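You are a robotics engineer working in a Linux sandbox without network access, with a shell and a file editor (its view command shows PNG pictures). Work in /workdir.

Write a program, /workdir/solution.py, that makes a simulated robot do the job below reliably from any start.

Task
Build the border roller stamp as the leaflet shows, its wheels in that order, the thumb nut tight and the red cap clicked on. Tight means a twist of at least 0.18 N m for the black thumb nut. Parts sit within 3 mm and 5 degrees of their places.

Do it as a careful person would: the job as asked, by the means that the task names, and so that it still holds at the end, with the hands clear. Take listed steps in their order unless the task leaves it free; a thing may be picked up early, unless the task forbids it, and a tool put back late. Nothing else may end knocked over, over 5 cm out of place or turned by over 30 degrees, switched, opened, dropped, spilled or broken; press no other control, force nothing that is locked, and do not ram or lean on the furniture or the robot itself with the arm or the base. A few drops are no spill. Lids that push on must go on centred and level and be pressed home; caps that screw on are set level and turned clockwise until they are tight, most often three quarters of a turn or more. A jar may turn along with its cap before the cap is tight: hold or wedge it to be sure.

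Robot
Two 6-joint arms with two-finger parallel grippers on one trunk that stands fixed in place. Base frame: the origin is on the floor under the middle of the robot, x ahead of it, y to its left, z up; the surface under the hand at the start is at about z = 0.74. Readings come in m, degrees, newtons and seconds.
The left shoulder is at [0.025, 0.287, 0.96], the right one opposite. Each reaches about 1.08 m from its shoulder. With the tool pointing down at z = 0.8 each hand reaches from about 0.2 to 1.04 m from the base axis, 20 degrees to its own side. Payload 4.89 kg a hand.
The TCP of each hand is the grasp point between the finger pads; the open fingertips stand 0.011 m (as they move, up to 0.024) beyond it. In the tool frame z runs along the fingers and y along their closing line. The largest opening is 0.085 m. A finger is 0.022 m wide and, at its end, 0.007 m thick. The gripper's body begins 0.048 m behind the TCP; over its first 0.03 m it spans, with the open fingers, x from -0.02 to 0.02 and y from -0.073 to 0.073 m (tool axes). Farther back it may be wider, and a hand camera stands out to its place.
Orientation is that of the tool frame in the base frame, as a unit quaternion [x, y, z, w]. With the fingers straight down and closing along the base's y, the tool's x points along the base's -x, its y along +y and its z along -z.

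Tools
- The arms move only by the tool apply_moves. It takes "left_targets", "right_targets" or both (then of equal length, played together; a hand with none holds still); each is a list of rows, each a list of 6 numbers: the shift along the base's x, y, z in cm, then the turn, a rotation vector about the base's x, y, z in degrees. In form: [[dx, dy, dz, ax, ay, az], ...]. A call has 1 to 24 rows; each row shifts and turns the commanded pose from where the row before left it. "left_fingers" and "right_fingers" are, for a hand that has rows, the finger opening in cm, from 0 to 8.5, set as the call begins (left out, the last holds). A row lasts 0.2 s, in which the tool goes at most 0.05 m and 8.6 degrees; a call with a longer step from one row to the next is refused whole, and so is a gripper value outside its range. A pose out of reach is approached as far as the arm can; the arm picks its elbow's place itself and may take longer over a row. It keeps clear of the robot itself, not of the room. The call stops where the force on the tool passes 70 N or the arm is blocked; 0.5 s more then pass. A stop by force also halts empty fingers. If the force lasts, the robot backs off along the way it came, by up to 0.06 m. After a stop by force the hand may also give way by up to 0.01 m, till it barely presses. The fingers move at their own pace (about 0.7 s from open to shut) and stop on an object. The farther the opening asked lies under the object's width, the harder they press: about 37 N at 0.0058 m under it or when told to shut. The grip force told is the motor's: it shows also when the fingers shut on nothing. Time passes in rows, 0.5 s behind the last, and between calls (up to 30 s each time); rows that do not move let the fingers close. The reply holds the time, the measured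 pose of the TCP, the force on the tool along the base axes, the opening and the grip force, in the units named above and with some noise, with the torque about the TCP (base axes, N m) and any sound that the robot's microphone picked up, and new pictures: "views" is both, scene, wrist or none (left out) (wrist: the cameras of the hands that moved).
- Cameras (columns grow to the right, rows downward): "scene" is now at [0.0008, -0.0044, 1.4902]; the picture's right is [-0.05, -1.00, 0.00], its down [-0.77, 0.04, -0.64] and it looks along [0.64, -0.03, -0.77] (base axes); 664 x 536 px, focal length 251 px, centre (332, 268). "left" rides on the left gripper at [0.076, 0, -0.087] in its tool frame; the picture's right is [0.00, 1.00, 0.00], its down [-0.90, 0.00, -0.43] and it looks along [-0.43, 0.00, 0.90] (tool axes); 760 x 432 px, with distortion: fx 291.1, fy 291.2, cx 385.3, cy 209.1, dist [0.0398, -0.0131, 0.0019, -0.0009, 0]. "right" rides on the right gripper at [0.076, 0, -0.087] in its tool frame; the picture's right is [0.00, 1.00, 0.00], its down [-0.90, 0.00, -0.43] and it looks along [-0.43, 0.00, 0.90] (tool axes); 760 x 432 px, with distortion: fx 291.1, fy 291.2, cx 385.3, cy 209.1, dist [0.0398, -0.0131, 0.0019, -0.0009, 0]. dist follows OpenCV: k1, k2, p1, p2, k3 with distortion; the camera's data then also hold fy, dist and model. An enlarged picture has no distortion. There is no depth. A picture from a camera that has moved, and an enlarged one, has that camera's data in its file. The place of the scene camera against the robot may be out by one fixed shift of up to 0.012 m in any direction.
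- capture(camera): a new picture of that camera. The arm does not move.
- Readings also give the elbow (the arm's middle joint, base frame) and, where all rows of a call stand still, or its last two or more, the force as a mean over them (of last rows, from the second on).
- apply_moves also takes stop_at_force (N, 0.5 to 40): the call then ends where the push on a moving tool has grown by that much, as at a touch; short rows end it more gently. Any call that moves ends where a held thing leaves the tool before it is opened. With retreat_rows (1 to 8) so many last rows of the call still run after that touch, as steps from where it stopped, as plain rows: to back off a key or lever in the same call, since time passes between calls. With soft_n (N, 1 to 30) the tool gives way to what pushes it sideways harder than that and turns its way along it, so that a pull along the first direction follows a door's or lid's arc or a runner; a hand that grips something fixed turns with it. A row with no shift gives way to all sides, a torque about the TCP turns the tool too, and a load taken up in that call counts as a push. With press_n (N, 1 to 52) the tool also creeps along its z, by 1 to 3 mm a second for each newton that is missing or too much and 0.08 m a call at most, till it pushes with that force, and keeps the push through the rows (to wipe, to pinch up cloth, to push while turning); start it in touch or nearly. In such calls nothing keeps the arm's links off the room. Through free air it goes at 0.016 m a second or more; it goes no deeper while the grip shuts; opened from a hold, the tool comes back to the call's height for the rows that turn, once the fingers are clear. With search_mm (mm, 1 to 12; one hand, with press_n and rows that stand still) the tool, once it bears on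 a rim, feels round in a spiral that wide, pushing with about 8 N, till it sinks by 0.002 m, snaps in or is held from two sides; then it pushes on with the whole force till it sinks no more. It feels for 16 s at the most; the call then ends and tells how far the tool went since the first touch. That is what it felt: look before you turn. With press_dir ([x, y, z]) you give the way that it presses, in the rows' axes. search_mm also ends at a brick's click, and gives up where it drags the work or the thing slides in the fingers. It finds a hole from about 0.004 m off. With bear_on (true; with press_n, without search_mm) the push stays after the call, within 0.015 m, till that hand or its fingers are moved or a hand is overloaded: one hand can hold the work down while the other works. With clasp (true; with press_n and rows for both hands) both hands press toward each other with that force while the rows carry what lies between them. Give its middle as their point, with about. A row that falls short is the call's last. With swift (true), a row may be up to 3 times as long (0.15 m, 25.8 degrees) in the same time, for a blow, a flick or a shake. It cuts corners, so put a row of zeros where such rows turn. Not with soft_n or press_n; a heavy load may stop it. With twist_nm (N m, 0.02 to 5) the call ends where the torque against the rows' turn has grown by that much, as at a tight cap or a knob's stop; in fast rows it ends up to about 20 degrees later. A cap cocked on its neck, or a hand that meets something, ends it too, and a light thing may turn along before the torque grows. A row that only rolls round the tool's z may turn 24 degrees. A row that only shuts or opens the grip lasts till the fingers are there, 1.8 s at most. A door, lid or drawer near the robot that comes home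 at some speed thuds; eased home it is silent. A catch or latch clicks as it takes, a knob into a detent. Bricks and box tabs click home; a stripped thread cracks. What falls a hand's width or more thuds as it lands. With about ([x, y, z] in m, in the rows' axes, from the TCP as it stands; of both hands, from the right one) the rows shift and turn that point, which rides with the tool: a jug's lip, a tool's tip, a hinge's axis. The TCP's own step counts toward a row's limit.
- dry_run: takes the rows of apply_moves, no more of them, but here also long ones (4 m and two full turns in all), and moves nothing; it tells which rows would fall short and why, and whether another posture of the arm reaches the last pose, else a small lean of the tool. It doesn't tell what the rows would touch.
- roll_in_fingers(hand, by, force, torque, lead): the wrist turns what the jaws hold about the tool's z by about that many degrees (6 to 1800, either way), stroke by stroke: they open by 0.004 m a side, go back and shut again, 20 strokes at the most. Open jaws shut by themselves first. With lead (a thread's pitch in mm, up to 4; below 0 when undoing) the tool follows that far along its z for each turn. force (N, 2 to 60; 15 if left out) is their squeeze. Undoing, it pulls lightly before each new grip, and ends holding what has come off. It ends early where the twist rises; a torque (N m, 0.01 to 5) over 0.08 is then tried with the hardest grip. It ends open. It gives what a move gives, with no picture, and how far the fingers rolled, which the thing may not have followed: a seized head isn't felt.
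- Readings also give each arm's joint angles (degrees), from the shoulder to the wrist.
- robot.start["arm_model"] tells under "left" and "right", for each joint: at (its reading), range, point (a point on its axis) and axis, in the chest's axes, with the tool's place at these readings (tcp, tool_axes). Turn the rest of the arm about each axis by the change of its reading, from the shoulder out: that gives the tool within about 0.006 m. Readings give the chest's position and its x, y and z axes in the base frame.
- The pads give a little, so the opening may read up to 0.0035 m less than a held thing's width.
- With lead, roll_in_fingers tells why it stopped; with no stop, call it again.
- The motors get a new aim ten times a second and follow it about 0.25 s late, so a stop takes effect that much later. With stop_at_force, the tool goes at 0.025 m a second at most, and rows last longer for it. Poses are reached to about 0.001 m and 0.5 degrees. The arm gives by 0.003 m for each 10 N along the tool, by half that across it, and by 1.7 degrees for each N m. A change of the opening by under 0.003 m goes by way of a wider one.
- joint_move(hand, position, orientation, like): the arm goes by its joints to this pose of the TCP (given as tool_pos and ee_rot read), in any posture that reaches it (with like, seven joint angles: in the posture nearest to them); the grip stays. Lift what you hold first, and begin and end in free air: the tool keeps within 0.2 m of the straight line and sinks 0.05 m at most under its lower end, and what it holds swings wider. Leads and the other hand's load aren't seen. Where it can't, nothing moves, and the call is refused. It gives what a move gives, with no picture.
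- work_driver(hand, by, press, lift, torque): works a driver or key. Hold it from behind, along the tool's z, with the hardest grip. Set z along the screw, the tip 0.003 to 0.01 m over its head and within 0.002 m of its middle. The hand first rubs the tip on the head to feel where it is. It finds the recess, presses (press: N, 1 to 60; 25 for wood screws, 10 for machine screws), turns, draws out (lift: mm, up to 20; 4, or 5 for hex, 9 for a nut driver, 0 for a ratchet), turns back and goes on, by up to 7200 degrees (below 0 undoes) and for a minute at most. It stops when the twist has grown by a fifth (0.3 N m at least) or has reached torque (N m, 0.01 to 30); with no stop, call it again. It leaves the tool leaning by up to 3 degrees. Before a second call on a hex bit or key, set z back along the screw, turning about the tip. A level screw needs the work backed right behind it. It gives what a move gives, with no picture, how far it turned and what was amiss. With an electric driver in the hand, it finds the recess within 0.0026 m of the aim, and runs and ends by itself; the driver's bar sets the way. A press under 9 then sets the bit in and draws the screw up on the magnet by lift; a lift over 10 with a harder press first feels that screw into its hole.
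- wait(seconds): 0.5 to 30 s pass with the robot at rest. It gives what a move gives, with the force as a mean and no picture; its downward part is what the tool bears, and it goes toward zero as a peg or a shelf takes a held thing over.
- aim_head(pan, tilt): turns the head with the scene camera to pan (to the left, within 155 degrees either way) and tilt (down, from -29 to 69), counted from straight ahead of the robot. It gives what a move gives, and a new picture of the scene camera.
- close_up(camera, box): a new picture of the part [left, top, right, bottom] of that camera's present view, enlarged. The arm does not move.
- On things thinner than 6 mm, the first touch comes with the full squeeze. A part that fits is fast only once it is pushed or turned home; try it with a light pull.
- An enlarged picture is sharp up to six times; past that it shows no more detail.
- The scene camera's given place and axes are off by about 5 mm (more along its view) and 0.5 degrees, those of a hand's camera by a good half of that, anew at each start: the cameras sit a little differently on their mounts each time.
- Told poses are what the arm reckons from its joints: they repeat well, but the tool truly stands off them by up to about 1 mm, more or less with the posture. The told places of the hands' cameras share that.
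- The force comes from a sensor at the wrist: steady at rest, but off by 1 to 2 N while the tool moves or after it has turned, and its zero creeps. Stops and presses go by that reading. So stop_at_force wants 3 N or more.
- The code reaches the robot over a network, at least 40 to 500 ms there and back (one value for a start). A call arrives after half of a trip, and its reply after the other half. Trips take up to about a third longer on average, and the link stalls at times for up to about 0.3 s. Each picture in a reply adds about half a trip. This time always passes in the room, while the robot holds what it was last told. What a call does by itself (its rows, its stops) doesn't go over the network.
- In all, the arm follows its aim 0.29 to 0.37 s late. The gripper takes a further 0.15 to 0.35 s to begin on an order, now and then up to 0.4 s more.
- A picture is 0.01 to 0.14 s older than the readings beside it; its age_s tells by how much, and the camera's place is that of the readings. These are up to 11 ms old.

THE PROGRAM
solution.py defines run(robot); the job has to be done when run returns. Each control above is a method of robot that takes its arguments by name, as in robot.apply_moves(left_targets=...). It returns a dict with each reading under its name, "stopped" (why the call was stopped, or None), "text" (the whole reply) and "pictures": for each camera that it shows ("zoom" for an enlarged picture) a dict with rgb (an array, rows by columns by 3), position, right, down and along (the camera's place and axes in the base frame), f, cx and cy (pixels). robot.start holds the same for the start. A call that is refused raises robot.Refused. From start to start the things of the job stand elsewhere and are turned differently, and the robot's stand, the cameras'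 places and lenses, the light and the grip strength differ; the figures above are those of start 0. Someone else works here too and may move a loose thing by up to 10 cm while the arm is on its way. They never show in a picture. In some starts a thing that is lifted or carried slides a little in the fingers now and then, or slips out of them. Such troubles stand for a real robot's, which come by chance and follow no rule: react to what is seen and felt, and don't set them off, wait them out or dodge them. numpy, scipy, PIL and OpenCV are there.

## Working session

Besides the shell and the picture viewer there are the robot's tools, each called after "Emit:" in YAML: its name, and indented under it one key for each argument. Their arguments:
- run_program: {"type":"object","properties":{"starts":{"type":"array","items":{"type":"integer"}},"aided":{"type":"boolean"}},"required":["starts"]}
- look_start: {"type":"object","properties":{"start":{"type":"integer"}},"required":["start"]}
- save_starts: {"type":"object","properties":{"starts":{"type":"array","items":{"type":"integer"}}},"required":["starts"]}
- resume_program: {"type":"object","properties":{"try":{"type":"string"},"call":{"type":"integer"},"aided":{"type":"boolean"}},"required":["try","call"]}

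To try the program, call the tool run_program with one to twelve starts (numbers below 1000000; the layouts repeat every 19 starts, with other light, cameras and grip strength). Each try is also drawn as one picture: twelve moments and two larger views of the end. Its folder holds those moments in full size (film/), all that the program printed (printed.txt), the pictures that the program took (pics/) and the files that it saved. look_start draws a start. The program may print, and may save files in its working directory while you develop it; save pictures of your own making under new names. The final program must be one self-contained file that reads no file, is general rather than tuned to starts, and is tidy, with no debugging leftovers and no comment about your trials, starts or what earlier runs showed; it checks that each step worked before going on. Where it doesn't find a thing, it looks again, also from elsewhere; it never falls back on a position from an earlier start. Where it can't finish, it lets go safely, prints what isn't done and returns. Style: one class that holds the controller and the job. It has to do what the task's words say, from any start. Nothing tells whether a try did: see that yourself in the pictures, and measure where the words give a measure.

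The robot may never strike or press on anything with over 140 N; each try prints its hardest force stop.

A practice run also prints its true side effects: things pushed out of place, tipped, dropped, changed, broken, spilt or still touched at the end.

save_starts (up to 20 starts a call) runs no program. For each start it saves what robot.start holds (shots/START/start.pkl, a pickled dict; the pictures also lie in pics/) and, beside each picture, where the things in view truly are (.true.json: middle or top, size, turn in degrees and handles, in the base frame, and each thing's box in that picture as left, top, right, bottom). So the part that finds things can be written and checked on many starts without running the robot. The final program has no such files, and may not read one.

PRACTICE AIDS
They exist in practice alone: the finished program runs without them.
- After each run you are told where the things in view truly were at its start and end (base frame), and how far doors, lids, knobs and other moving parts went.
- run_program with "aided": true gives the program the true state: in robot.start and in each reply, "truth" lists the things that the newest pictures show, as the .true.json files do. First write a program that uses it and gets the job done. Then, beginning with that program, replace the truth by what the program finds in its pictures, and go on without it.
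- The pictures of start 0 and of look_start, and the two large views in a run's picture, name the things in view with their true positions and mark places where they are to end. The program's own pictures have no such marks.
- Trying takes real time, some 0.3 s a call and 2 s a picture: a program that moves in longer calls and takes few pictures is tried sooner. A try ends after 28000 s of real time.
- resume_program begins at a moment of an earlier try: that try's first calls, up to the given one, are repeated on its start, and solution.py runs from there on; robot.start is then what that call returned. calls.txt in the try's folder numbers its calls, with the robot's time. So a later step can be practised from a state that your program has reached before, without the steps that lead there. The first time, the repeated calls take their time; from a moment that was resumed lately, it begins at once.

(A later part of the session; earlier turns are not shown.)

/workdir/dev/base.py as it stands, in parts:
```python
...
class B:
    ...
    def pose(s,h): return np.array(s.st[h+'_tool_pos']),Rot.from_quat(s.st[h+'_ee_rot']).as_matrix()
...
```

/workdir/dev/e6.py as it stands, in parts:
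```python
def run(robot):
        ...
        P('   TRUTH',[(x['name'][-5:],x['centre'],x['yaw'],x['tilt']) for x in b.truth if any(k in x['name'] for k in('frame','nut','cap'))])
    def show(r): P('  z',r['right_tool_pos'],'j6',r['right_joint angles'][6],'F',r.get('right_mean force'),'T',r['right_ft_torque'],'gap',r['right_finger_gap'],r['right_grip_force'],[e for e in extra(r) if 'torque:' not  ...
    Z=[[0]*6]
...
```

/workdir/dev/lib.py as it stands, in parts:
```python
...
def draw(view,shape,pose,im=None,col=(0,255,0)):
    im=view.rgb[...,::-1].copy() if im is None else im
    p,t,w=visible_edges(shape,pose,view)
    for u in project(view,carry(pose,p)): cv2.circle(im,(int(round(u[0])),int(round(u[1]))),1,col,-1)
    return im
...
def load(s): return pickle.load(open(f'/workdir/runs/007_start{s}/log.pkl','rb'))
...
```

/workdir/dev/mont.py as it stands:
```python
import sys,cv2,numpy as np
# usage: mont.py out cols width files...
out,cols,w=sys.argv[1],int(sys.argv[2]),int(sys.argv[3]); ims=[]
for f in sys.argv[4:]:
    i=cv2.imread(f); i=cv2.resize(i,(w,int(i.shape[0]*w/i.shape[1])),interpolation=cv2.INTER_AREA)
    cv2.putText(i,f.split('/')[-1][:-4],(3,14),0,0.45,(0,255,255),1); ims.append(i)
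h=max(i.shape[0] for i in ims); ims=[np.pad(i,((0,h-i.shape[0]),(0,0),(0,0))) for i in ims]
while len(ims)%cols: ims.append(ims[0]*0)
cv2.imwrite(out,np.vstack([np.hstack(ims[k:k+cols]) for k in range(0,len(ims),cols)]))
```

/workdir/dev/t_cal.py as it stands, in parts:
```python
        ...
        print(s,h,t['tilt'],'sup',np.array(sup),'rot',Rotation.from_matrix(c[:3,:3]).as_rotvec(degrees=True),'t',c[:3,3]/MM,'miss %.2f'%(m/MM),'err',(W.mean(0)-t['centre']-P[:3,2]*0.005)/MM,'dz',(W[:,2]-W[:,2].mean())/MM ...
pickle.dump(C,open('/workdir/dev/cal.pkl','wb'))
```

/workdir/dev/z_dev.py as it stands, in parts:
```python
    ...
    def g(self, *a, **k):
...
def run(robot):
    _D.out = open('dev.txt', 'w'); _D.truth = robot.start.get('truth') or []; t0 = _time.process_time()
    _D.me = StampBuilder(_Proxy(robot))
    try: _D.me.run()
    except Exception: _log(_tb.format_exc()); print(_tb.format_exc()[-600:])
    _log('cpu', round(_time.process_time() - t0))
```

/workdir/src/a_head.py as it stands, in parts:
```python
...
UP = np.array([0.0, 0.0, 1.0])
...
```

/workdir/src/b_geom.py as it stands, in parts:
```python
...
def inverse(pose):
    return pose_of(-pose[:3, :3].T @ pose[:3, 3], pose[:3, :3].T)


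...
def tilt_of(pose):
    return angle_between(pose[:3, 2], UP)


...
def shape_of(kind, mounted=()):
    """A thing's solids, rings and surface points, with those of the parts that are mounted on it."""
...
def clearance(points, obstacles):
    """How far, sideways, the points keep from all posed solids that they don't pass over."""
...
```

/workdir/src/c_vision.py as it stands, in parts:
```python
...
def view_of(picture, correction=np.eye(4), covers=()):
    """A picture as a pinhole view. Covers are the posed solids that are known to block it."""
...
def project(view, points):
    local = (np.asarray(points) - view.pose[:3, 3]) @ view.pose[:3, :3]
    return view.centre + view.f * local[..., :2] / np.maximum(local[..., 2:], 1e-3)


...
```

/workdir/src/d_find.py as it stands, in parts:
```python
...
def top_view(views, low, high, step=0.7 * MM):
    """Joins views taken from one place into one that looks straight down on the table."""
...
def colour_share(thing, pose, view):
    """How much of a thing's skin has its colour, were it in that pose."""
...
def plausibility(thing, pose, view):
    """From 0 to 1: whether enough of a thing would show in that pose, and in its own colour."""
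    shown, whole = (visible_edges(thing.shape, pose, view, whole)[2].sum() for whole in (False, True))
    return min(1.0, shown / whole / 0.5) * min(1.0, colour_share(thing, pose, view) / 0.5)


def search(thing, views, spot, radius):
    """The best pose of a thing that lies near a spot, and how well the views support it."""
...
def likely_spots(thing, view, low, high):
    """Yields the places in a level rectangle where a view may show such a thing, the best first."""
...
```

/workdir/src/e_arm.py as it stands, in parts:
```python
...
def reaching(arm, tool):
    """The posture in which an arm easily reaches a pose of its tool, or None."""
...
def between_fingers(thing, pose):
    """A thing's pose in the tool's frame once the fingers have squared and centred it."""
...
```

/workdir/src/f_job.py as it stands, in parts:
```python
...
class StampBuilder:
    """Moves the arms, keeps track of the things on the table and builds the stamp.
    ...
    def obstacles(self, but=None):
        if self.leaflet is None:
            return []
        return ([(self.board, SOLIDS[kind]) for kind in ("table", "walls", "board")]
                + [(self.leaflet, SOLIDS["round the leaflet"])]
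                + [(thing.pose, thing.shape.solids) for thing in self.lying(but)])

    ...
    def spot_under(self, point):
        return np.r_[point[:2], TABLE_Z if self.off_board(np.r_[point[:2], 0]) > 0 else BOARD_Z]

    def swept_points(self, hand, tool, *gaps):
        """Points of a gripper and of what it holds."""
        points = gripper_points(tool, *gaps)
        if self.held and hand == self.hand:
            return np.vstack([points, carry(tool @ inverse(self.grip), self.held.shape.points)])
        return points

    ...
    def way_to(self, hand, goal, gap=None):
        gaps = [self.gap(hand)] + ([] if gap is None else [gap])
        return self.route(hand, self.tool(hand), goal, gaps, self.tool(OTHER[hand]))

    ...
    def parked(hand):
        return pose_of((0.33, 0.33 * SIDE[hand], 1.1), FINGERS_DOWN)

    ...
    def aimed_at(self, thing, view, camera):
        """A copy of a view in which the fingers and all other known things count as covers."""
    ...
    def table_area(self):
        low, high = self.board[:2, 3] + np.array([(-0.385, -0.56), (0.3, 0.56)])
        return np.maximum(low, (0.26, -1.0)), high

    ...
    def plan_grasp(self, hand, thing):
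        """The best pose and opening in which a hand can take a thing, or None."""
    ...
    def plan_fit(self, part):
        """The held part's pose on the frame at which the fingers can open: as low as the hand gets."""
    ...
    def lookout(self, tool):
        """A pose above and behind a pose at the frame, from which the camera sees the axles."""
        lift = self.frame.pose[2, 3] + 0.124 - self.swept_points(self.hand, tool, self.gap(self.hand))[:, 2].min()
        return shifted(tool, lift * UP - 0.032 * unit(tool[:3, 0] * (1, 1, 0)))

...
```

```bash
cd /workdir; awk '/install nut/{c++} c>=1' runs/009_start1/dev.txt | grep -vE "install|recover|pick nut|slide_on nut" | head -44 | cut -c1-150; echo; grep -B9 -A14 "!!" runs/009_start7/dev.txt | grep -vE "^ *[0-9.]+ #[0-9]+ +(\w+ wheel|spacer|roller|bridge|nut|red cap|frame) at|survey|scan|recover|install" | head -50 | cut -c1-170
```

```text
 500.1 #243     plan right lean,pitch,aside,shy,narrow [ 4. 90.  0. -0.  6.]
 504.7 #246     = at [ 883. -285.  753.] tilt 92.6 ERR [-0.4  1.   0.1] tt 90 sup 0.87
 504.7 #246     plan right lean,pitch,aside,shy,narrow [15. 90.  0. -0.  0.]
 510.3 #248     refresh nut True 1 sup 0.86 at [ 883. -286.  753.] tilt 89.7 ERR [-0.1 -0.  -0.2] tt 90
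 515.4 #250    held right 0.0259 20.2 [ 2.13  0.   18.2 ]
 515.4 #250    !! plan_fit RuntimeError('the nut must be gripped anew') fits []
 518.2 #251   set_down
 524.9 #254     plan right lean,pitch,aside,shy,narrow [30. 60. -0.  0.  0.]
 527.3 #257     = at [ 800. -311.  762.] tilt 89.1 ERR [ 0.1 -0.5 -0.1] tt 90 sup 0.89
 527.3 #257     plan right lean,pitch,aside,shy,narrow [29. 60.  0.  0.  0.]
 530.9 #259     refresh nut True 1 sup 0.89 at [ 800. -311.  762.] tilt 89.2 ERR [ 0.3 -0.5 -0.1] tt 90
 535.7 #261    held right 0.0256 20.2 [ 1.53  0.   19.2 ]
 535.7 #261    !! plan_fit RuntimeError('the nut must be gripped anew') fits []
 538.4 #262   set_down
 544.9 #265     plan right lean,pitch,aside,shy,narrow [30. 60.  0.  0.  0.]
 548.0 #268     = at [ 801. -326.  762.] tilt 89.4 ERR [ 0.6  0.1 -0.1] tt 90 sup 0.84
 548.0 #268     plan right lean,pitch,aside,shy,narrow [29. 60. -0. -0.  0.]
 551.7 #270     refresh nut True 1 sup 0.87 at [ 801. -326.  762.] tilt 89.4 ERR [ 1.   0.2 -0.2] tt 90
 557.0 #272    held right 0.0256 20.7 [ 1.85  0.   19.02]
 557.0 #272    !! plan_fit RuntimeError('the nut must be gripped anew') fits []
 559.7 #273   set_down
 566.0 #276     plan right lean,pitch,aside,shy,narrow [30. 60. -0.  0.  0.]
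 569.0 #279     = at [ 800. -325.  762.] tilt 89.3 ERR [ 0.5 -0.1 -0.1] tt 90 sup 0.87
 569.0 #279     plan right lean,pitch,aside,shy,narrow [29. 60. -0. -0.  0.]
 572.6 #281     refresh nut True 1 sup 0.88 at [ 800. -325.  762.] tilt 89.2 ERR [ 0.6 -0.2 -0.1] tt 90
 577.7 #283    held right 0.0256 20.4 [ 1.61  0.   18.65]
 577.7 #283    !! plan_fit RuntimeError('the nut must be gripped anew') fits []
 580.4 #284   set_down
 587.1 #287     plan right lean,pitch,aside,shy,narrow [30. 60.  0. -0.  0.]
 590.9 #290     = at [ 801. -326.  762.] tilt 89.3 ERR [ 0.5 -0.6 -0.1] tt 90 sup 0.86
 590.9 #290     plan right lean,pitch,aside,shy,narrow [29. 60. -0.  0.  0.]
 594.6 #292     refresh nut True 1 sup 0.89 at [ 800. -326.  762.] tilt 89.3 ERR [ 0.5 -0.5 -0.1] tt 90
 599.6 #294    held right 0.0259 20.3 [ 2.25  0.   18.88]
 599.6 #294    !! plan_fit RuntimeError('the nut must be gripped anew') fits []
 602.3 #295   set_down
 609.0 #298     plan right lean,pitch,aside,shy,narrow [30. 60.  0. -0.  0.]
 612.0 #301     = at [ 797. -321.  762.] tilt 89.0 ERR [ 0.4 -0.1 -0.1] tt 90 sup 0.87
 612.0 #301     plan right lean,pitch,aside,shy,narrow [29. 60. -0.  0.  0.]
 615.6 #303     refresh nut True 1 sup 0.87 at [ 798. -321.  762.] tilt 89.4 ERR [ 0.9  0.3 -0.1] tt 90
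 620.9 #305    held right 0.0259 20.4 [ 2.06  0.   19.07]
 620.9 #305    !! plan_fit RuntimeError('the nut must be gripped anew') fits []
 623.4 #306   set_down
 629.9 #309     plan right lean,pitch,aside,shy,narrow [30. 60. -0.  0.  0.]
 632.9 #312     = at [ 798. -323.  762.] tilt 89.3 ERR [ 0.4  0.4 -0.1] tt 90 sup 0.85

 182.2 #80    pick pink wheel
 182.2 #80      plan left lean,pitch,aside,shy,narrow [13.  0.  0. -0.  0.]
 190.2 #84      = at [552. 290. 750.] tilt 13.6 ERR [-0.1 -0.5 -0.6] tt 13 sup 0.79
 190.2 #84      plan left lean,pitch,aside,shy,narrow [14.  0.  0. -0.  0.]
 195.6 #86      refresh pink wheel True 1 sup 0.78 at [552. 290. 750.] tilt 12.7 ERR [ 0.3 -0.3 -0.9] tt 13
 200.2 #88     held left 0.05 31.1 [-0.26  0.   17.95]
 200.2 #88    slide_on pink wheel
 200.2 #88      fit lift 20 yaw 180
 200.2 #89        >  stopped in row 12 (left hand): the held thing left the tool; the commanded pose is now the measured one thud
 204.5 #89     !! slide_on RuntimeError('the pink wheel slipped out of the fingers') fits []
 204.5 #89    seek pink wheel
--
 324.6 #147       > SEARCH  
 351.0 #151    frame sup 0.86 1 rawtilt 0.13 at [ 585. -108.  803.] tilt 0.0 yaw -64.4 ERR [ 0.9 -0.3  1.2] tt 0
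 351.0 #151    height 0.3 [0.82 0.81 0.8  0.64] TRUE -1.1 tilt 0
 351.0 #151   pick spacer
 351.0 #151     plan right lean,pitch,aside,shy,narrow [33. 15.  7.  2.  0.]
 357.1 #154     = at [ 495. -387.  750.] tilt 40.7 ERR [ 0.2 -0.   0.2] tt 39 sup 0.89
 357.1 #154     plan right lean,pitch,aside,shy,narrow [41.  0. -0. -0.  0.]
 361.8 #156     refresh spacer True 1 sup 0.84 at [ 495. -387.  750.] tilt 37.7 ERR [ 0.4 -0.3 -0.1] tt 39
 368.2 #159    !! pick RuntimeError('the fingers missed the spacer') fits [0.84 0.92]
 370.5 #160   prepare_frame
 374.0 #163     = at [ 585. -109.  802.] tilt 0.0 yaw -64.2 ERR [ 0.2 -0.6  0.1] tt 0 sup 0.78
 374.0 #163   pick spacer
 374.0 #163     plan right lean,pitch,aside,shy,narrow [38.  0. -0.  1.  0.]
 379.3 #166     = at [ 493. -383.  749.] tilt 29.9 ERR [ 0.1 -0.  -0.1] tt 31 sup 0.90
 379.3 #166     plan right lean,pitch,aside,shy,narrow [30.  0.  0.  0.  0.]
 382.9 #168     refresh spacer True 1 sup 0.84 at [ 494. -383.  749.] tilt 30.0 ERR [ 0.7  0.2 -0. ] tt 31
 387.4 #170    held right 0.0221 26.7 [ 0.9   0.   21.11]
 387.4 #170   slide_on spacer
 387.4 #170     fit lift 0 yaw 0
 391.2 #172     grip [ 0.62 -0.03 20.52] axis [0.08 0.  ] sup 0.81/0.84 at [563. -64. 878.] tilt 0.4 ERR [0.2 0.1 0.9] tt 3
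 391.2 #173     frame sup 0.80 1 rawtilt 0.24 at [ 585. -109.  802.] tilt 0.0 yaw -64.2 ERR [ 0.4 -0.7  0.4] tt 0
--
 573.8 #255   pick bridge
 573.8 #255     plan right lean,pitch,aside,shy,narrow [ 0.  0.  4.  2. -0.]
 585.5 #259     = at [ 731. -280.  760.] tilt 0.0 ERR [ 1.5 -0.1  0.5] tt 0 sup 0.69
 585.5 #259     plan right lean,pitch,aside,shy,narrow [ 0.  0. -0.  1. -0.]
 590.3 #261     refresh bridge True 1 sup 0.88 at [ 731. -280.  760.] tilt 0.0 ERR [ 1.  -0.1  0.5] tt 0
 594.5 #263    held right 0.0279 26.9 [ 0.42  0.   22.2 ]
 594.5 #263   slide_on bridge
 594.5 #263     fit lift 0 yaw 180
 594.5 #264       >  stopped in row 10 (right hand): the held thing left the tool; the commanded pose is now the measured one thud
 597.1 #264    !! slide_on RuntimeError('the bridge slipped out of the fingers') fits []
 597.1 #264   seek bridge
 601.2 #271       bridge None
 613.0 #273   pick bridge
 613.0 #273     plan right None
 613.0 #273     plan left None
 626.8 #277     = at [ 639. -140.  752.] tilt 0.0 ERR [ 0.  -0.5  0.5] tt 0 sup 0.89
```

```bash
cd /workdir; for s in 3 5; do awk '/install nut/{exit} {print}' runs/009_start$s/dev.txt | grep -B4 -A1 "!!"  | grep -vE "^ *[0-9.]+ #[0-9]+ +(\w+ wheel|spacer|roller|bridge|nut|red cap|frame) at|survey|scan|recover|install" | cut -c1-190; done; ls runs/009_start1/*nut*; python3 dev/mont.py pics/m.png 3 500 $(ls runs/009_start1/*loc_nut* | head -6)
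```

```text
 155.7 #66      plan left lean,pitch,aside,shy,narrow [25.  0. -0.  3.  0.]
 162.9 #69      = at [444. -50. 750.] tilt 43.0 ERR [-1.9  0.7  0.4] tt 43 sup 0.00
 162.9 #69      plan left lean,pitch,aside,shy,narrow [43.  0.  0.  1.  0.]
 168.6 #71      refresh spacer False 7 sup 0.57 at [444. -50. 750.] tilt 43.0 ERR [-1.9  0.7  0.4] tt 43
 168.6 #71     !! pick RuntimeError('the spacer has moved') fits [0.57 0.21 0.21 0.2  0.22 0.21 0.17]
--
 191.5 #81    pick spacer
 191.5 #81      plan left lean,pitch,aside,shy,narrow [43.  0.  0.  1.  0.]
 202.6 #83     !! locate RuntimeError('the spacer is not where it was seen') fits [0.12 0.24 0.23 0.22 0.2  0.17]
--
 228.6 #97     held left 0.0221 34.3 [ 0.45  0.   21.6 ]
 228.6 #97    slide_on spacer
 228.6 #97      fit lift 24 yaw 0
 228.6 #98        >  stopped in row 15 (left hand): the held thing left the tool; the commanded pose is now the measured one thud
 233.8 #98     !! slide_on RuntimeError('the spacer slipped out of the fingers') fits []
--
 559.6 #246     plan left None
 559.6 #246     plan right None
 571.6 #249     = at [784. 115. 755.] tilt 92.3 ERR [ 38.7 -47.6 -34.6] tt 0 sup 0.00
 571.6 #249     plan left None
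 571.6 #249    !! pick RuntimeError('the fingers do not get at the roller') fits []
--
 571.6 #249     plan left None
 571.6 #249     plan right None
 586.8 #252     = at [784. 132. 754.] tilt 89.3 ERR [ 38.8 -30.6 -35.7] tt 0 sup 0.00
 586.8 #252     plan left None
 586.8 #252    !! pick RuntimeError('the fingers do not get at the roller') fits []
 586.8 #252   pick roller
 586.8 #252     plan left None
 586.8 #252     plan right None
 601.5 #254    !! locate RuntimeError('the roller is not where it was seen') fits [0.37 0.28 0.31 0.64 0.63 0.25]
 519.0 #230    height 0.1 [0.91 0.92 0.7  0.55] TRUE 0.0 tilt 0
 519.0 #230   pick bridge
 519.0 #230     plan right lean,pitch,aside,shy,narrow [ 0.  0. -0.  2. -0.]
 528.3 #233    !! locate RuntimeError('the bridge is not where it was seen') fits [0.57 0.57 0.57 0.58 0.58 0.59]
runs/009_start1/v246_loc_nut.jpg
runs/009_start1/v257_loc_nut.jpg
runs/009_start1/v268_loc_nut.jpg
runs/009_start1/v279_loc_nut.jpg
runs/009_start1/v290_loc_nut.jpg
runs/009_start1/v301_loc_nut.jpg
runs/009_start1/v312_loc_nut.jpg
runs/009_start1/v323_loc_nut.jpg
```

View /workdir/pics/m.png

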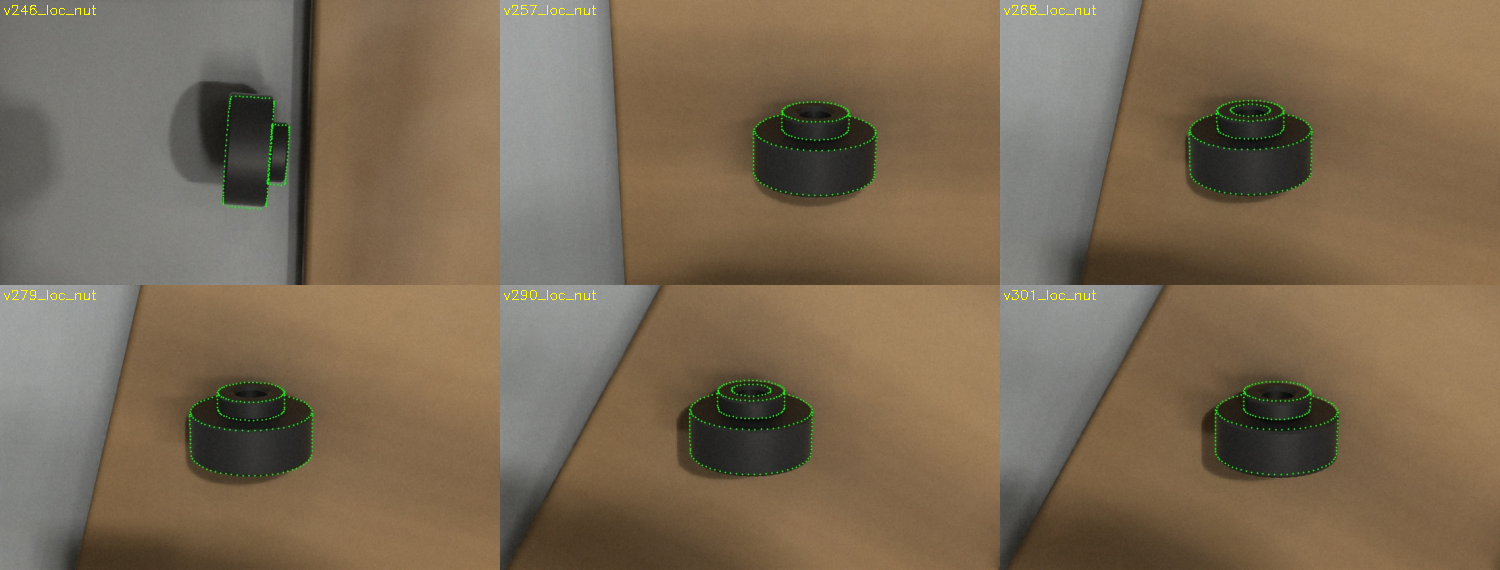

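```bash
cd /workdir; python3 dev/mont.py pics/m.png 3 520 runs/009_start3/v249_loc* runs/009_start3/v252_loc* runs/009_start3/v254_FAIL* runs/009_start3/v069_loc* runs/009_start3/v071_FAIL* runs/009_start3/v083_FAIL* runs/009_start5/v233_FAIL* runs/009_start7/v259_loc* runs/009_start7/v277_loc*; grep -n "roller" runs/009_start3/dev.txt | cut -c1-170 | head -20; grep -E "bridge" runs/009_start5/dev.txt | cut -c1-150 | head
```

```text
14:   4.7 #10      roller None
52: 171.8 #72    seek roller
64: 176.6 #79        roller None
78: 191.5 #81       roller at [781.  98. 758.] tilt 83.8 ERR [ 35.8 -65.2 -31.8] tt 0
99: 208.8 #90        roller at [781.  98. 758.] tilt 83.8 ERR [ 35.8 -65.2 -31.8] tt 0
125: 237.1 #105       roller at [781.  98. 758.] tilt 83.8 ERR [ 35.8 -65.2 -31.8] tt 0
230: 559.6 #246  install roller
231: 559.6 #246   pick roller
236: 571.6 #249    !! pick RuntimeError('the fingers do not get at the roller') fits []
237: 571.6 #249  recover roller
238: 571.6 #249  install roller
239: 571.6 #249   pick roller
244: 586.8 #252    !! pick RuntimeError('the fingers do not get at the roller') fits []
245: 586.8 #252  recover roller
246: 586.8 #252  install roller
247: 586.8 #252   pick roller
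250: 601.5 #254    !! locate RuntimeError('the roller is not where it was seen') fits [0.37 0.28 0.31 0.64 0.63 0.25]
251: 601.5 #254  recover roller
252: 601.5 #254   seek roller
256: 605.5 #261       roller None
   5.1 #10      bridge at [ 850. -293.  752.] tilt 0.0 ERR [ 20.  -13.1  -7.5] tt 0
 519.0 #230  install bridge
 519.0 #230   pick bridge
 528.3 #233    !! locate RuntimeError('the bridge is not where it was seen') fits [0.57 0.57 0.57 0.58 0.58 0.59]
 528.3 #233  recover bridge
 528.3 #233   seek bridge
 532.8 #240       bridge at [ 841. -283.  752.] tilt 0.0 ERR [10.8 -3.3 -7.5] tt 0
 532.8 #240  install bridge
 532.8 #240   pick bridge
 553.9 #245     refresh bridge True 1 sup 0.89 at [ 830. -280.  760.] tilt 0.0 ERR [0.3 0.1 0.5] tt 0
```

View /workdir/pics/m.png

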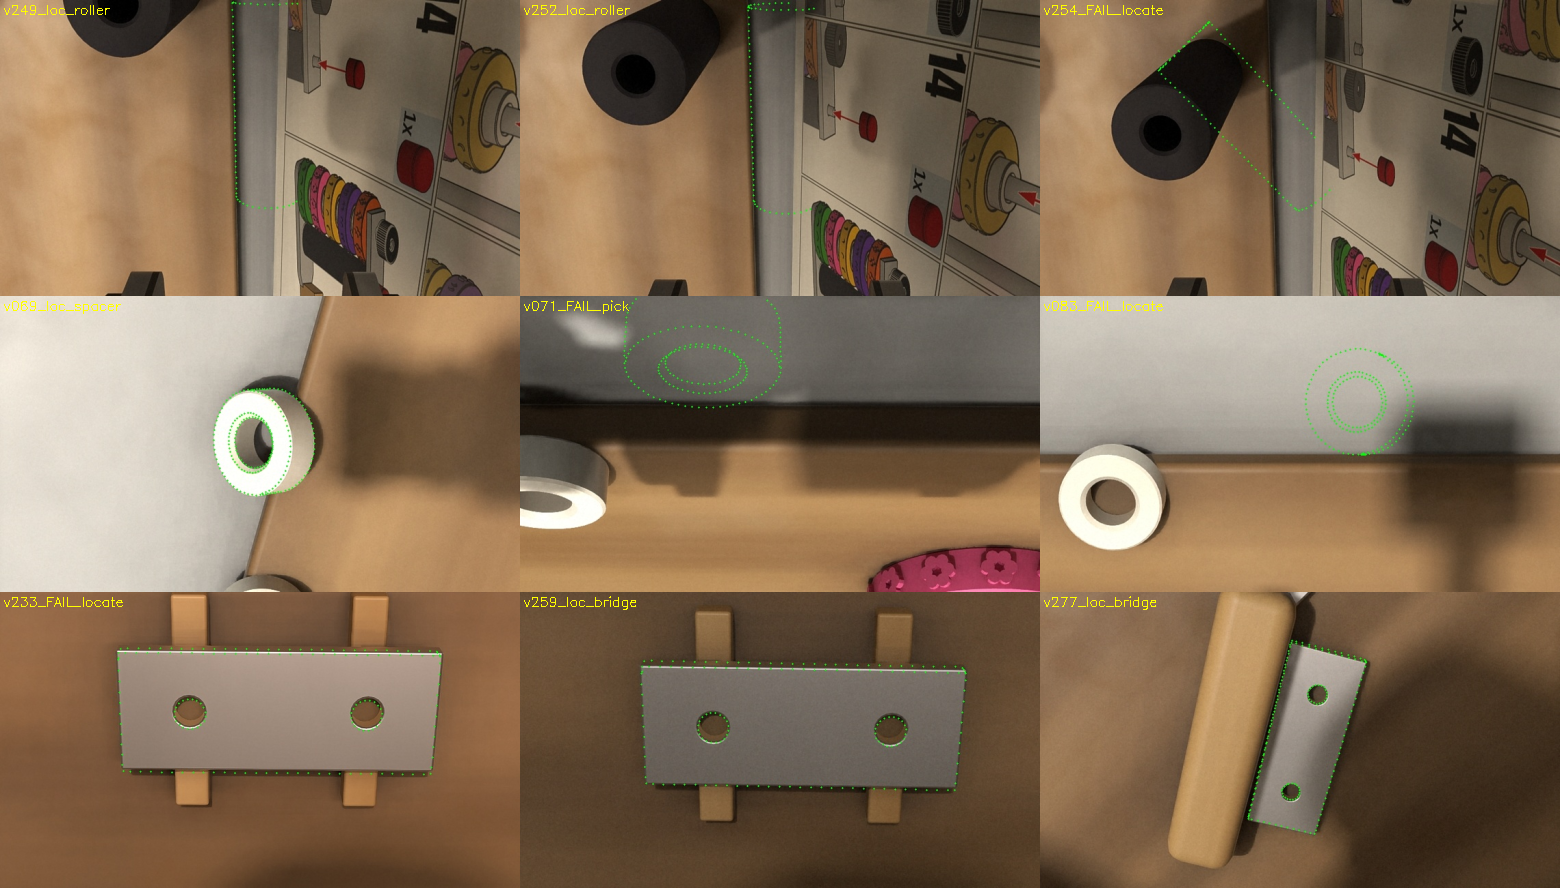

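```bash
cd /workdir; ls runs/009_start2/state*; ls runs/009_start3/pics | head -24 | tr '\n' ' '; cat runs/009_start3/pics/003_zoom.json | head -c 900; echo; grep -B12 "!!" runs/009_start2/dev.txt | head -14 | cut -c1-150
cat >> dev/lib.py <<'E'
def pic(path):
    d=json.load(open(path[:-4]+'.json')); d['rgb']=cv2.imread(path)[...,::-1].copy(); return d
def builder(run,call):
    class R: Refused=KeyError
    s=int(run.split('start')[1])%19; R.start=pickle.load(open(f'/workdir/shots/{s if s<8 else 0}/start.pkl','rb'))
    b=StampBuilder(R); vars(b).update(pickle.load(open(f'/workdir/runs/{run}/state{call}.pkl','rb'))); return b
def put(b,h,p): b.readings[h+'_tool_pos']=p[:3,3]; b.readings[h+'_ee_rot']=Rotation.from_matrix(p[:3,:3]).as_quat()
E
cat dev/t_survey.py dev/t_hand.py
```

```text
runs/009_start2/state102.pkl
runs/009_start2/state120.pkl
runs/009_start2/state140.pkl
runs/009_start2/state159.pkl
runs/009_start2/state177.pkl
runs/009_start2/state45.pkl
runs/009_start2/state63.pkl
runs/009_start2/state83.pkl
000_left.json 000_left.png 000_right.json 000_right.png 000_scene.json 000_scene.png 003_scene.json 003_scene.png 004_zoom.json 004_zoom.png 005_zoom.json 005_zoom.png 006_zoom.json 006_zoom.png 007_zoom.json 007_zoom.png 008_zoom.json 008_zoom.png 009_zoom.json 009_zoom.png 010_zoom.json 010_zoom.png 013_zoom.json 013_zoom.png 
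 379.1 #172       >  stopped in row 18 (left hand)
 383.4 #172     lower short 5.3 [-0.3, -0.1, 0.5]
 383.4 #173       > SEARCH  
 409.0 #177    frame sup 0.85 1 rawtilt 0.24 at [641. 137. 801.] tilt 0.0 yaw -172.7 ERR [-1.   0.2 -0.9] tt 0
 409.0 #177    height 0.1 [0.79 0.78 0.8  0.61] TRUE 1.0 tilt 0
 409.0 #177  install spacer
 409.0 #177   pick spacer
 420.3 #181     = at [ 522. -120.  744.] tilt 0.0 ERR [-0.3 -0.1  0. ] tt 0 sup 0.88
 424.1 #183     refresh spacer True 1 sup 0.87 at [ 522. -120.  744.] tilt 0.0 ERR [-0.3 -0.1  0. ] tt 0
 429.6 #185    held right 0.022 24.4 [ 0.22  0.   21.6 ]
 429.6 #185   slide_on spacer
 429.6 #185     fit lift 0 yaw 180
 429.6 #185    !! slide_on RuntimeError('the right arm has no clear way') fits []
 429.6 #185  recover spacer
from lib import *
LOW,HIGH=np.array([0.30,-0.58]),np.array([1.02,0.58])
for s in map(int,sys.argv[1:]):
    T,L=pickle.load(open(f'scene{s}.pkl','rb')); t0=time.time()
    v=top_view([view_of(l) for l in L if l['tag']=='tile'],LOW,HIGH)
    b=find_board(v); tb=true_pose([t for t in T if 'board' in t['name']][0])
    lv=view_of(L[7]); lf=find_leaflet(lv,b); q=0; o=read_wheel_order(lv,lf)
    print('start',s,'board err',(b-tb)[:2,3]/MM,'leaf %.2f'%q,(inverse(b)@lf)[:3,3]/MM,'%.1f'%angle_between(lf[:3,1],UP),o and ''.join(c[0] for c in o),round(time.time()-t0,1))
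    near=lambda p: shifted(p,0.04*(v.pose[:3,3]-p[:3,3])); v.covers=[(near(lf),SOLIDS['leaflet'])]
    g=lambda xy: BOARD_Z if outline_distance(SOLIDS['board'][0],carry(inverse(b),np.r_[xy,0])[:2])<0 else TABLE_Z
    im=v.rgb[...,::-1].copy(); line=[]
    for n in sorted({t['name'] for t in T if kind(t['name']) in TILTS},key=lambda n:-max(shape_of(kind(n)).size)):
        th=thing_of(n); t0=time.time(); cnt=4 if 'spacer' in n else 1
        R=[search(th,[v],np.r_[xy,g(xy)],0.012) for xy in itertools.islice(likely_spots(th,v,LOW,HIGH),cnt+2)]; o=[]
        R=sorted([r for r in R if r[1]>0],key=lambda r:-r[1])
        for p,q in R:
            c=carry(p,th.shape.middle); t=min((t for t in T if t['name']==n),key=lambda t:np.linalg.norm(c-t['centre']))
            d=np.linalg.norm(c-t['centre']); a=angle_between(p[:3,2],UP)
            o.append(f"{q:.2f}"+((f"[{a:.0f}/{t['tilt']}]" if abs(a-t['tilt'])>5 else '') if d<0.025 else 'X'))
        for p,q in R[:cnt]: draw(v,th.shape,p,im); v.covers.append((near(p),th.shape.solids))
        line.append(f"{n.split()[0][:3] if 'wheel' in n else kind(n)} {time.time()-t0:.0f}s "+' '.join(o))
    print('   ',' | '.join(line))
    cv2.imwrite(f'/workdir/pics/top{s}.png',im)
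from lib import *
C=pickle.load(open('cal.pkl','rb')); rng=np.random.default_rng(0); import collections
S=collections.defaultdict(list); ims=[]
for s in map(int,sys.argv[1:]):
    for l in load(s):
        if l['tag'].startswith('hover') or l['tag']=='frame0':
            t=l.get('target') or [t for t in l['truth'] if 'frame' in t['name']][0]; th=thing_of(t['name']); v=view_of(l,C[s,l['hand']]); t0=time.time()
            spot=np.r_[t['centre'][:2]+rng.uniform(-5,5,2)*MM, BOARD_Z if t['foot_top_z'][0]>0.745 else TABLE_Z]
            p,q=search(th,[v],spot,0.012)
            if p is None: print(s,t['name'],'NONE'); continue
            e=(carry(p,th.shape.middle)-t['centre'])/MM; a=angle_between(p[:3,2],UP)
            S[th.shape.kind].append(np.r_[q,np.hypot(*e[:2]),e[2],abs(a-t['tilt']),time.time()-t0])
            if t['tilt']>2 or q<0.6 or abs(a-t['tilt'])>3 or np.linalg.norm(e)>4: print(s,t['name'],'%.2f'%q,e,'%.0f/%d'%(a,t['tilt']))
for k,x in S.items(): x=np.array(x); print(k,len(x),x.min(0),np.median(x,0),x.max(0))cat: runs/009_start3/pics/003_zoom.json: No such file or directory
```

```bash
cd /workdir; cat runs/009_start3/pics/005_zoom.json | head -c 700; echo; cd dev; export OMP_NUM_THREADS=1; cat > /tmp/t.py <<'E'
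import sys; sys.path.insert(0,'/workdir/dev')
from lib import *
b=builder('009_start2',177); h='right'; b.hand=h; put(b,'left',b.parked('left')); put(b,h,b.parked(h))
th=b.loose[0]; tool,gap=b.plan_grasp(h,th); put(b,h,tool); b.held=th; b.grip=inverse(between_fingers(th,inverse(tool)@th.pose)); th.pose=None; b.readings['right_finger_gap']=.022
pl=b.plan_fit(th); g=b.frame.pose@pl@b.grip; lo=b.lookout(g); print(g[:3,3],lo[:3,3],reaching(b.arms[h],lo).angles, b.way_to(h,lo) is None)
pts=b.swept_points(h,lo,.022)
for p,s in b.obstacles(): print(p[:3,3],'%.3f'%clearance(pts-.011*UP,[(p,s)]))
for t in b.loose: print(t.name,t.pose is None)
print(b.leaflet)
E
python3 /tmp/t.py
```

```text
{"position": [-0.0005, 0.0104, 1.489], "right": [0.1209, -0.9927, 0.0], "down": [-0.769, -0.0937, -0.6323], "along": [0.6277, 0.0764, -0.7747], "f": 1124.4, "cx": -191.1, "cy": 3.7, "age_s": 0.046}Traceback (most recent call last):
  File "/tmp/t.py", line 5, in <module>
    pl=b.plan_fit(th); g=b.frame.pose@pl@b.grip; lo=b.lookout(g); print(g[:3,3],lo[:3,3],reaching(b.arms[h],lo).angles, b.way_to(h,lo) is None)
                                                                                         ^^^^^^^^^^^^^^^^^^^^^^^^^^^^^
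AttributeError: 'NoneType' object has no attribute 'angles'
```

```bash
cd /workdir/dev; export OMP_NUM_THREADS=1; sed -i 's/reaching(b.arms\[h\],lo).angles/reaching(b.arms[h],g).angles,b.arms[h].limits/' /tmp/t.py; python3 /tmp/t.py | head -12; cat > /tmp/t2.py <<'E'
import sys; sys.path.insert(0,'/workdir/dev')
from lib import *
import os
f=sorted(glob.glob('/workdir/runs/009_start3/state*'),key=lambda s:int(s.split('state')[1][:-4]))[0]
b=builder('009_start3',int(f.split('state')[1][:-4])); low,high=b.table_area()
v=top_view([view_of(pic(f'/workdir/runs/009_start3/pics/{k:03d}_zoom.png'),b.corrections['scene']) for k in range(5,11)],low,high+(0.1,0))
th=[t for t in b.loose if t.kind=='roller'][0]; a=b.aimed_at(th,v,'scene')
im=v.rgb[...,::-1].copy()
for xy in list(itertools.islice(likely_spots(th,a,low,high),10))+[np.array([.745,.163])]:
    p,q=search(th,[a],b.spot_under(xy),0.012); print(xy,q,p is not None and (tilt_of(p),plausibility(th,p,a),colour_share(th,p,a)))
draw(v,th.shape,p,im); draw(v,shape_of('leaflet'),b.leaflet,im,(0,0,255)); u=project(v,p[:3,3]).astype(int)
cv2.imwrite('/workdir/pics/m.png',im[max(u[1]-150,0):u[1]+300,u[0]-350:u[0]+250][::-1,::-1])
E
python3 /tmp/t2.py
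```

```text
[0.72 0.15 0.84] [0.75 0.15 0.9 ] [ 31.77  62.33  38.41 100.74  90.    24.46] [[-170.  170.]
 [ -95.  112.]
 [   2.  164.]
 [ -66.  273.]
 [-170.  170.]
 [-175.  175.]] True
[ 0.76 -0.07  0.74] inf
[ 0.76 -0.07  0.74] 0.347
[ 0.76 -0.07  0.74] inf
[ 1.01 -0.04  0.88] inf
[0.72 0.15 0.75] inf
[0.74 0.23 0.75] inf
[0.76 0.58] 0.4560131586482872 (np.float64(84.91856032400172), 1.0, np.float64(0.9285714285714286))
[0.69 0.55] 0.39789039529584236 (np.float64(91.25262169789185), np.float64(0.9642857142857143), np.float64(0.48214285714285715))
[0.74 0.56] 0.36391995497177176 (np.float64(88.40969712550374), np.float64(0.75), np.float64(0.375))
[0.67 0.57] 0.3877233520518217 (np.float64(91.04773657200998), 1.0, np.float64(1.0))
[0.65 0.54] 0.38298820731071487 (np.float64(90.84738681785096), 1.0, np.float64(0.7678571428571429))
[0.7  0.54] 0.42597160922426475 (np.float64(92.71390788356359), 1.0, np.float64(0.8928571428571429))
[0.7  0.57] 0.4038204204965654 (np.float64(88.47521011369861), np.float64(0.9642857142857143), np.float64(0.48214285714285715))
[0.64 0.52] 0.3710085035988892 (np.float64(90.6349913275836), 1.0, np.float64(0.6964285714285714))
[0.62 0.52] 0.36528771765744583 (np.float64(1.5931038400824087), 1.0, np.float64(0.8035714285714286))
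[0.75 0.59] 0.32264332651952216 (np.float64(89.9491102950479), np.float64(0.6785714285714286), np.float64(0.3392857142857143))
[0.74 0.16] 0.9200078770204384 (np.float64(0.17028732525218482), 1.0, np.float64(1.0))
```

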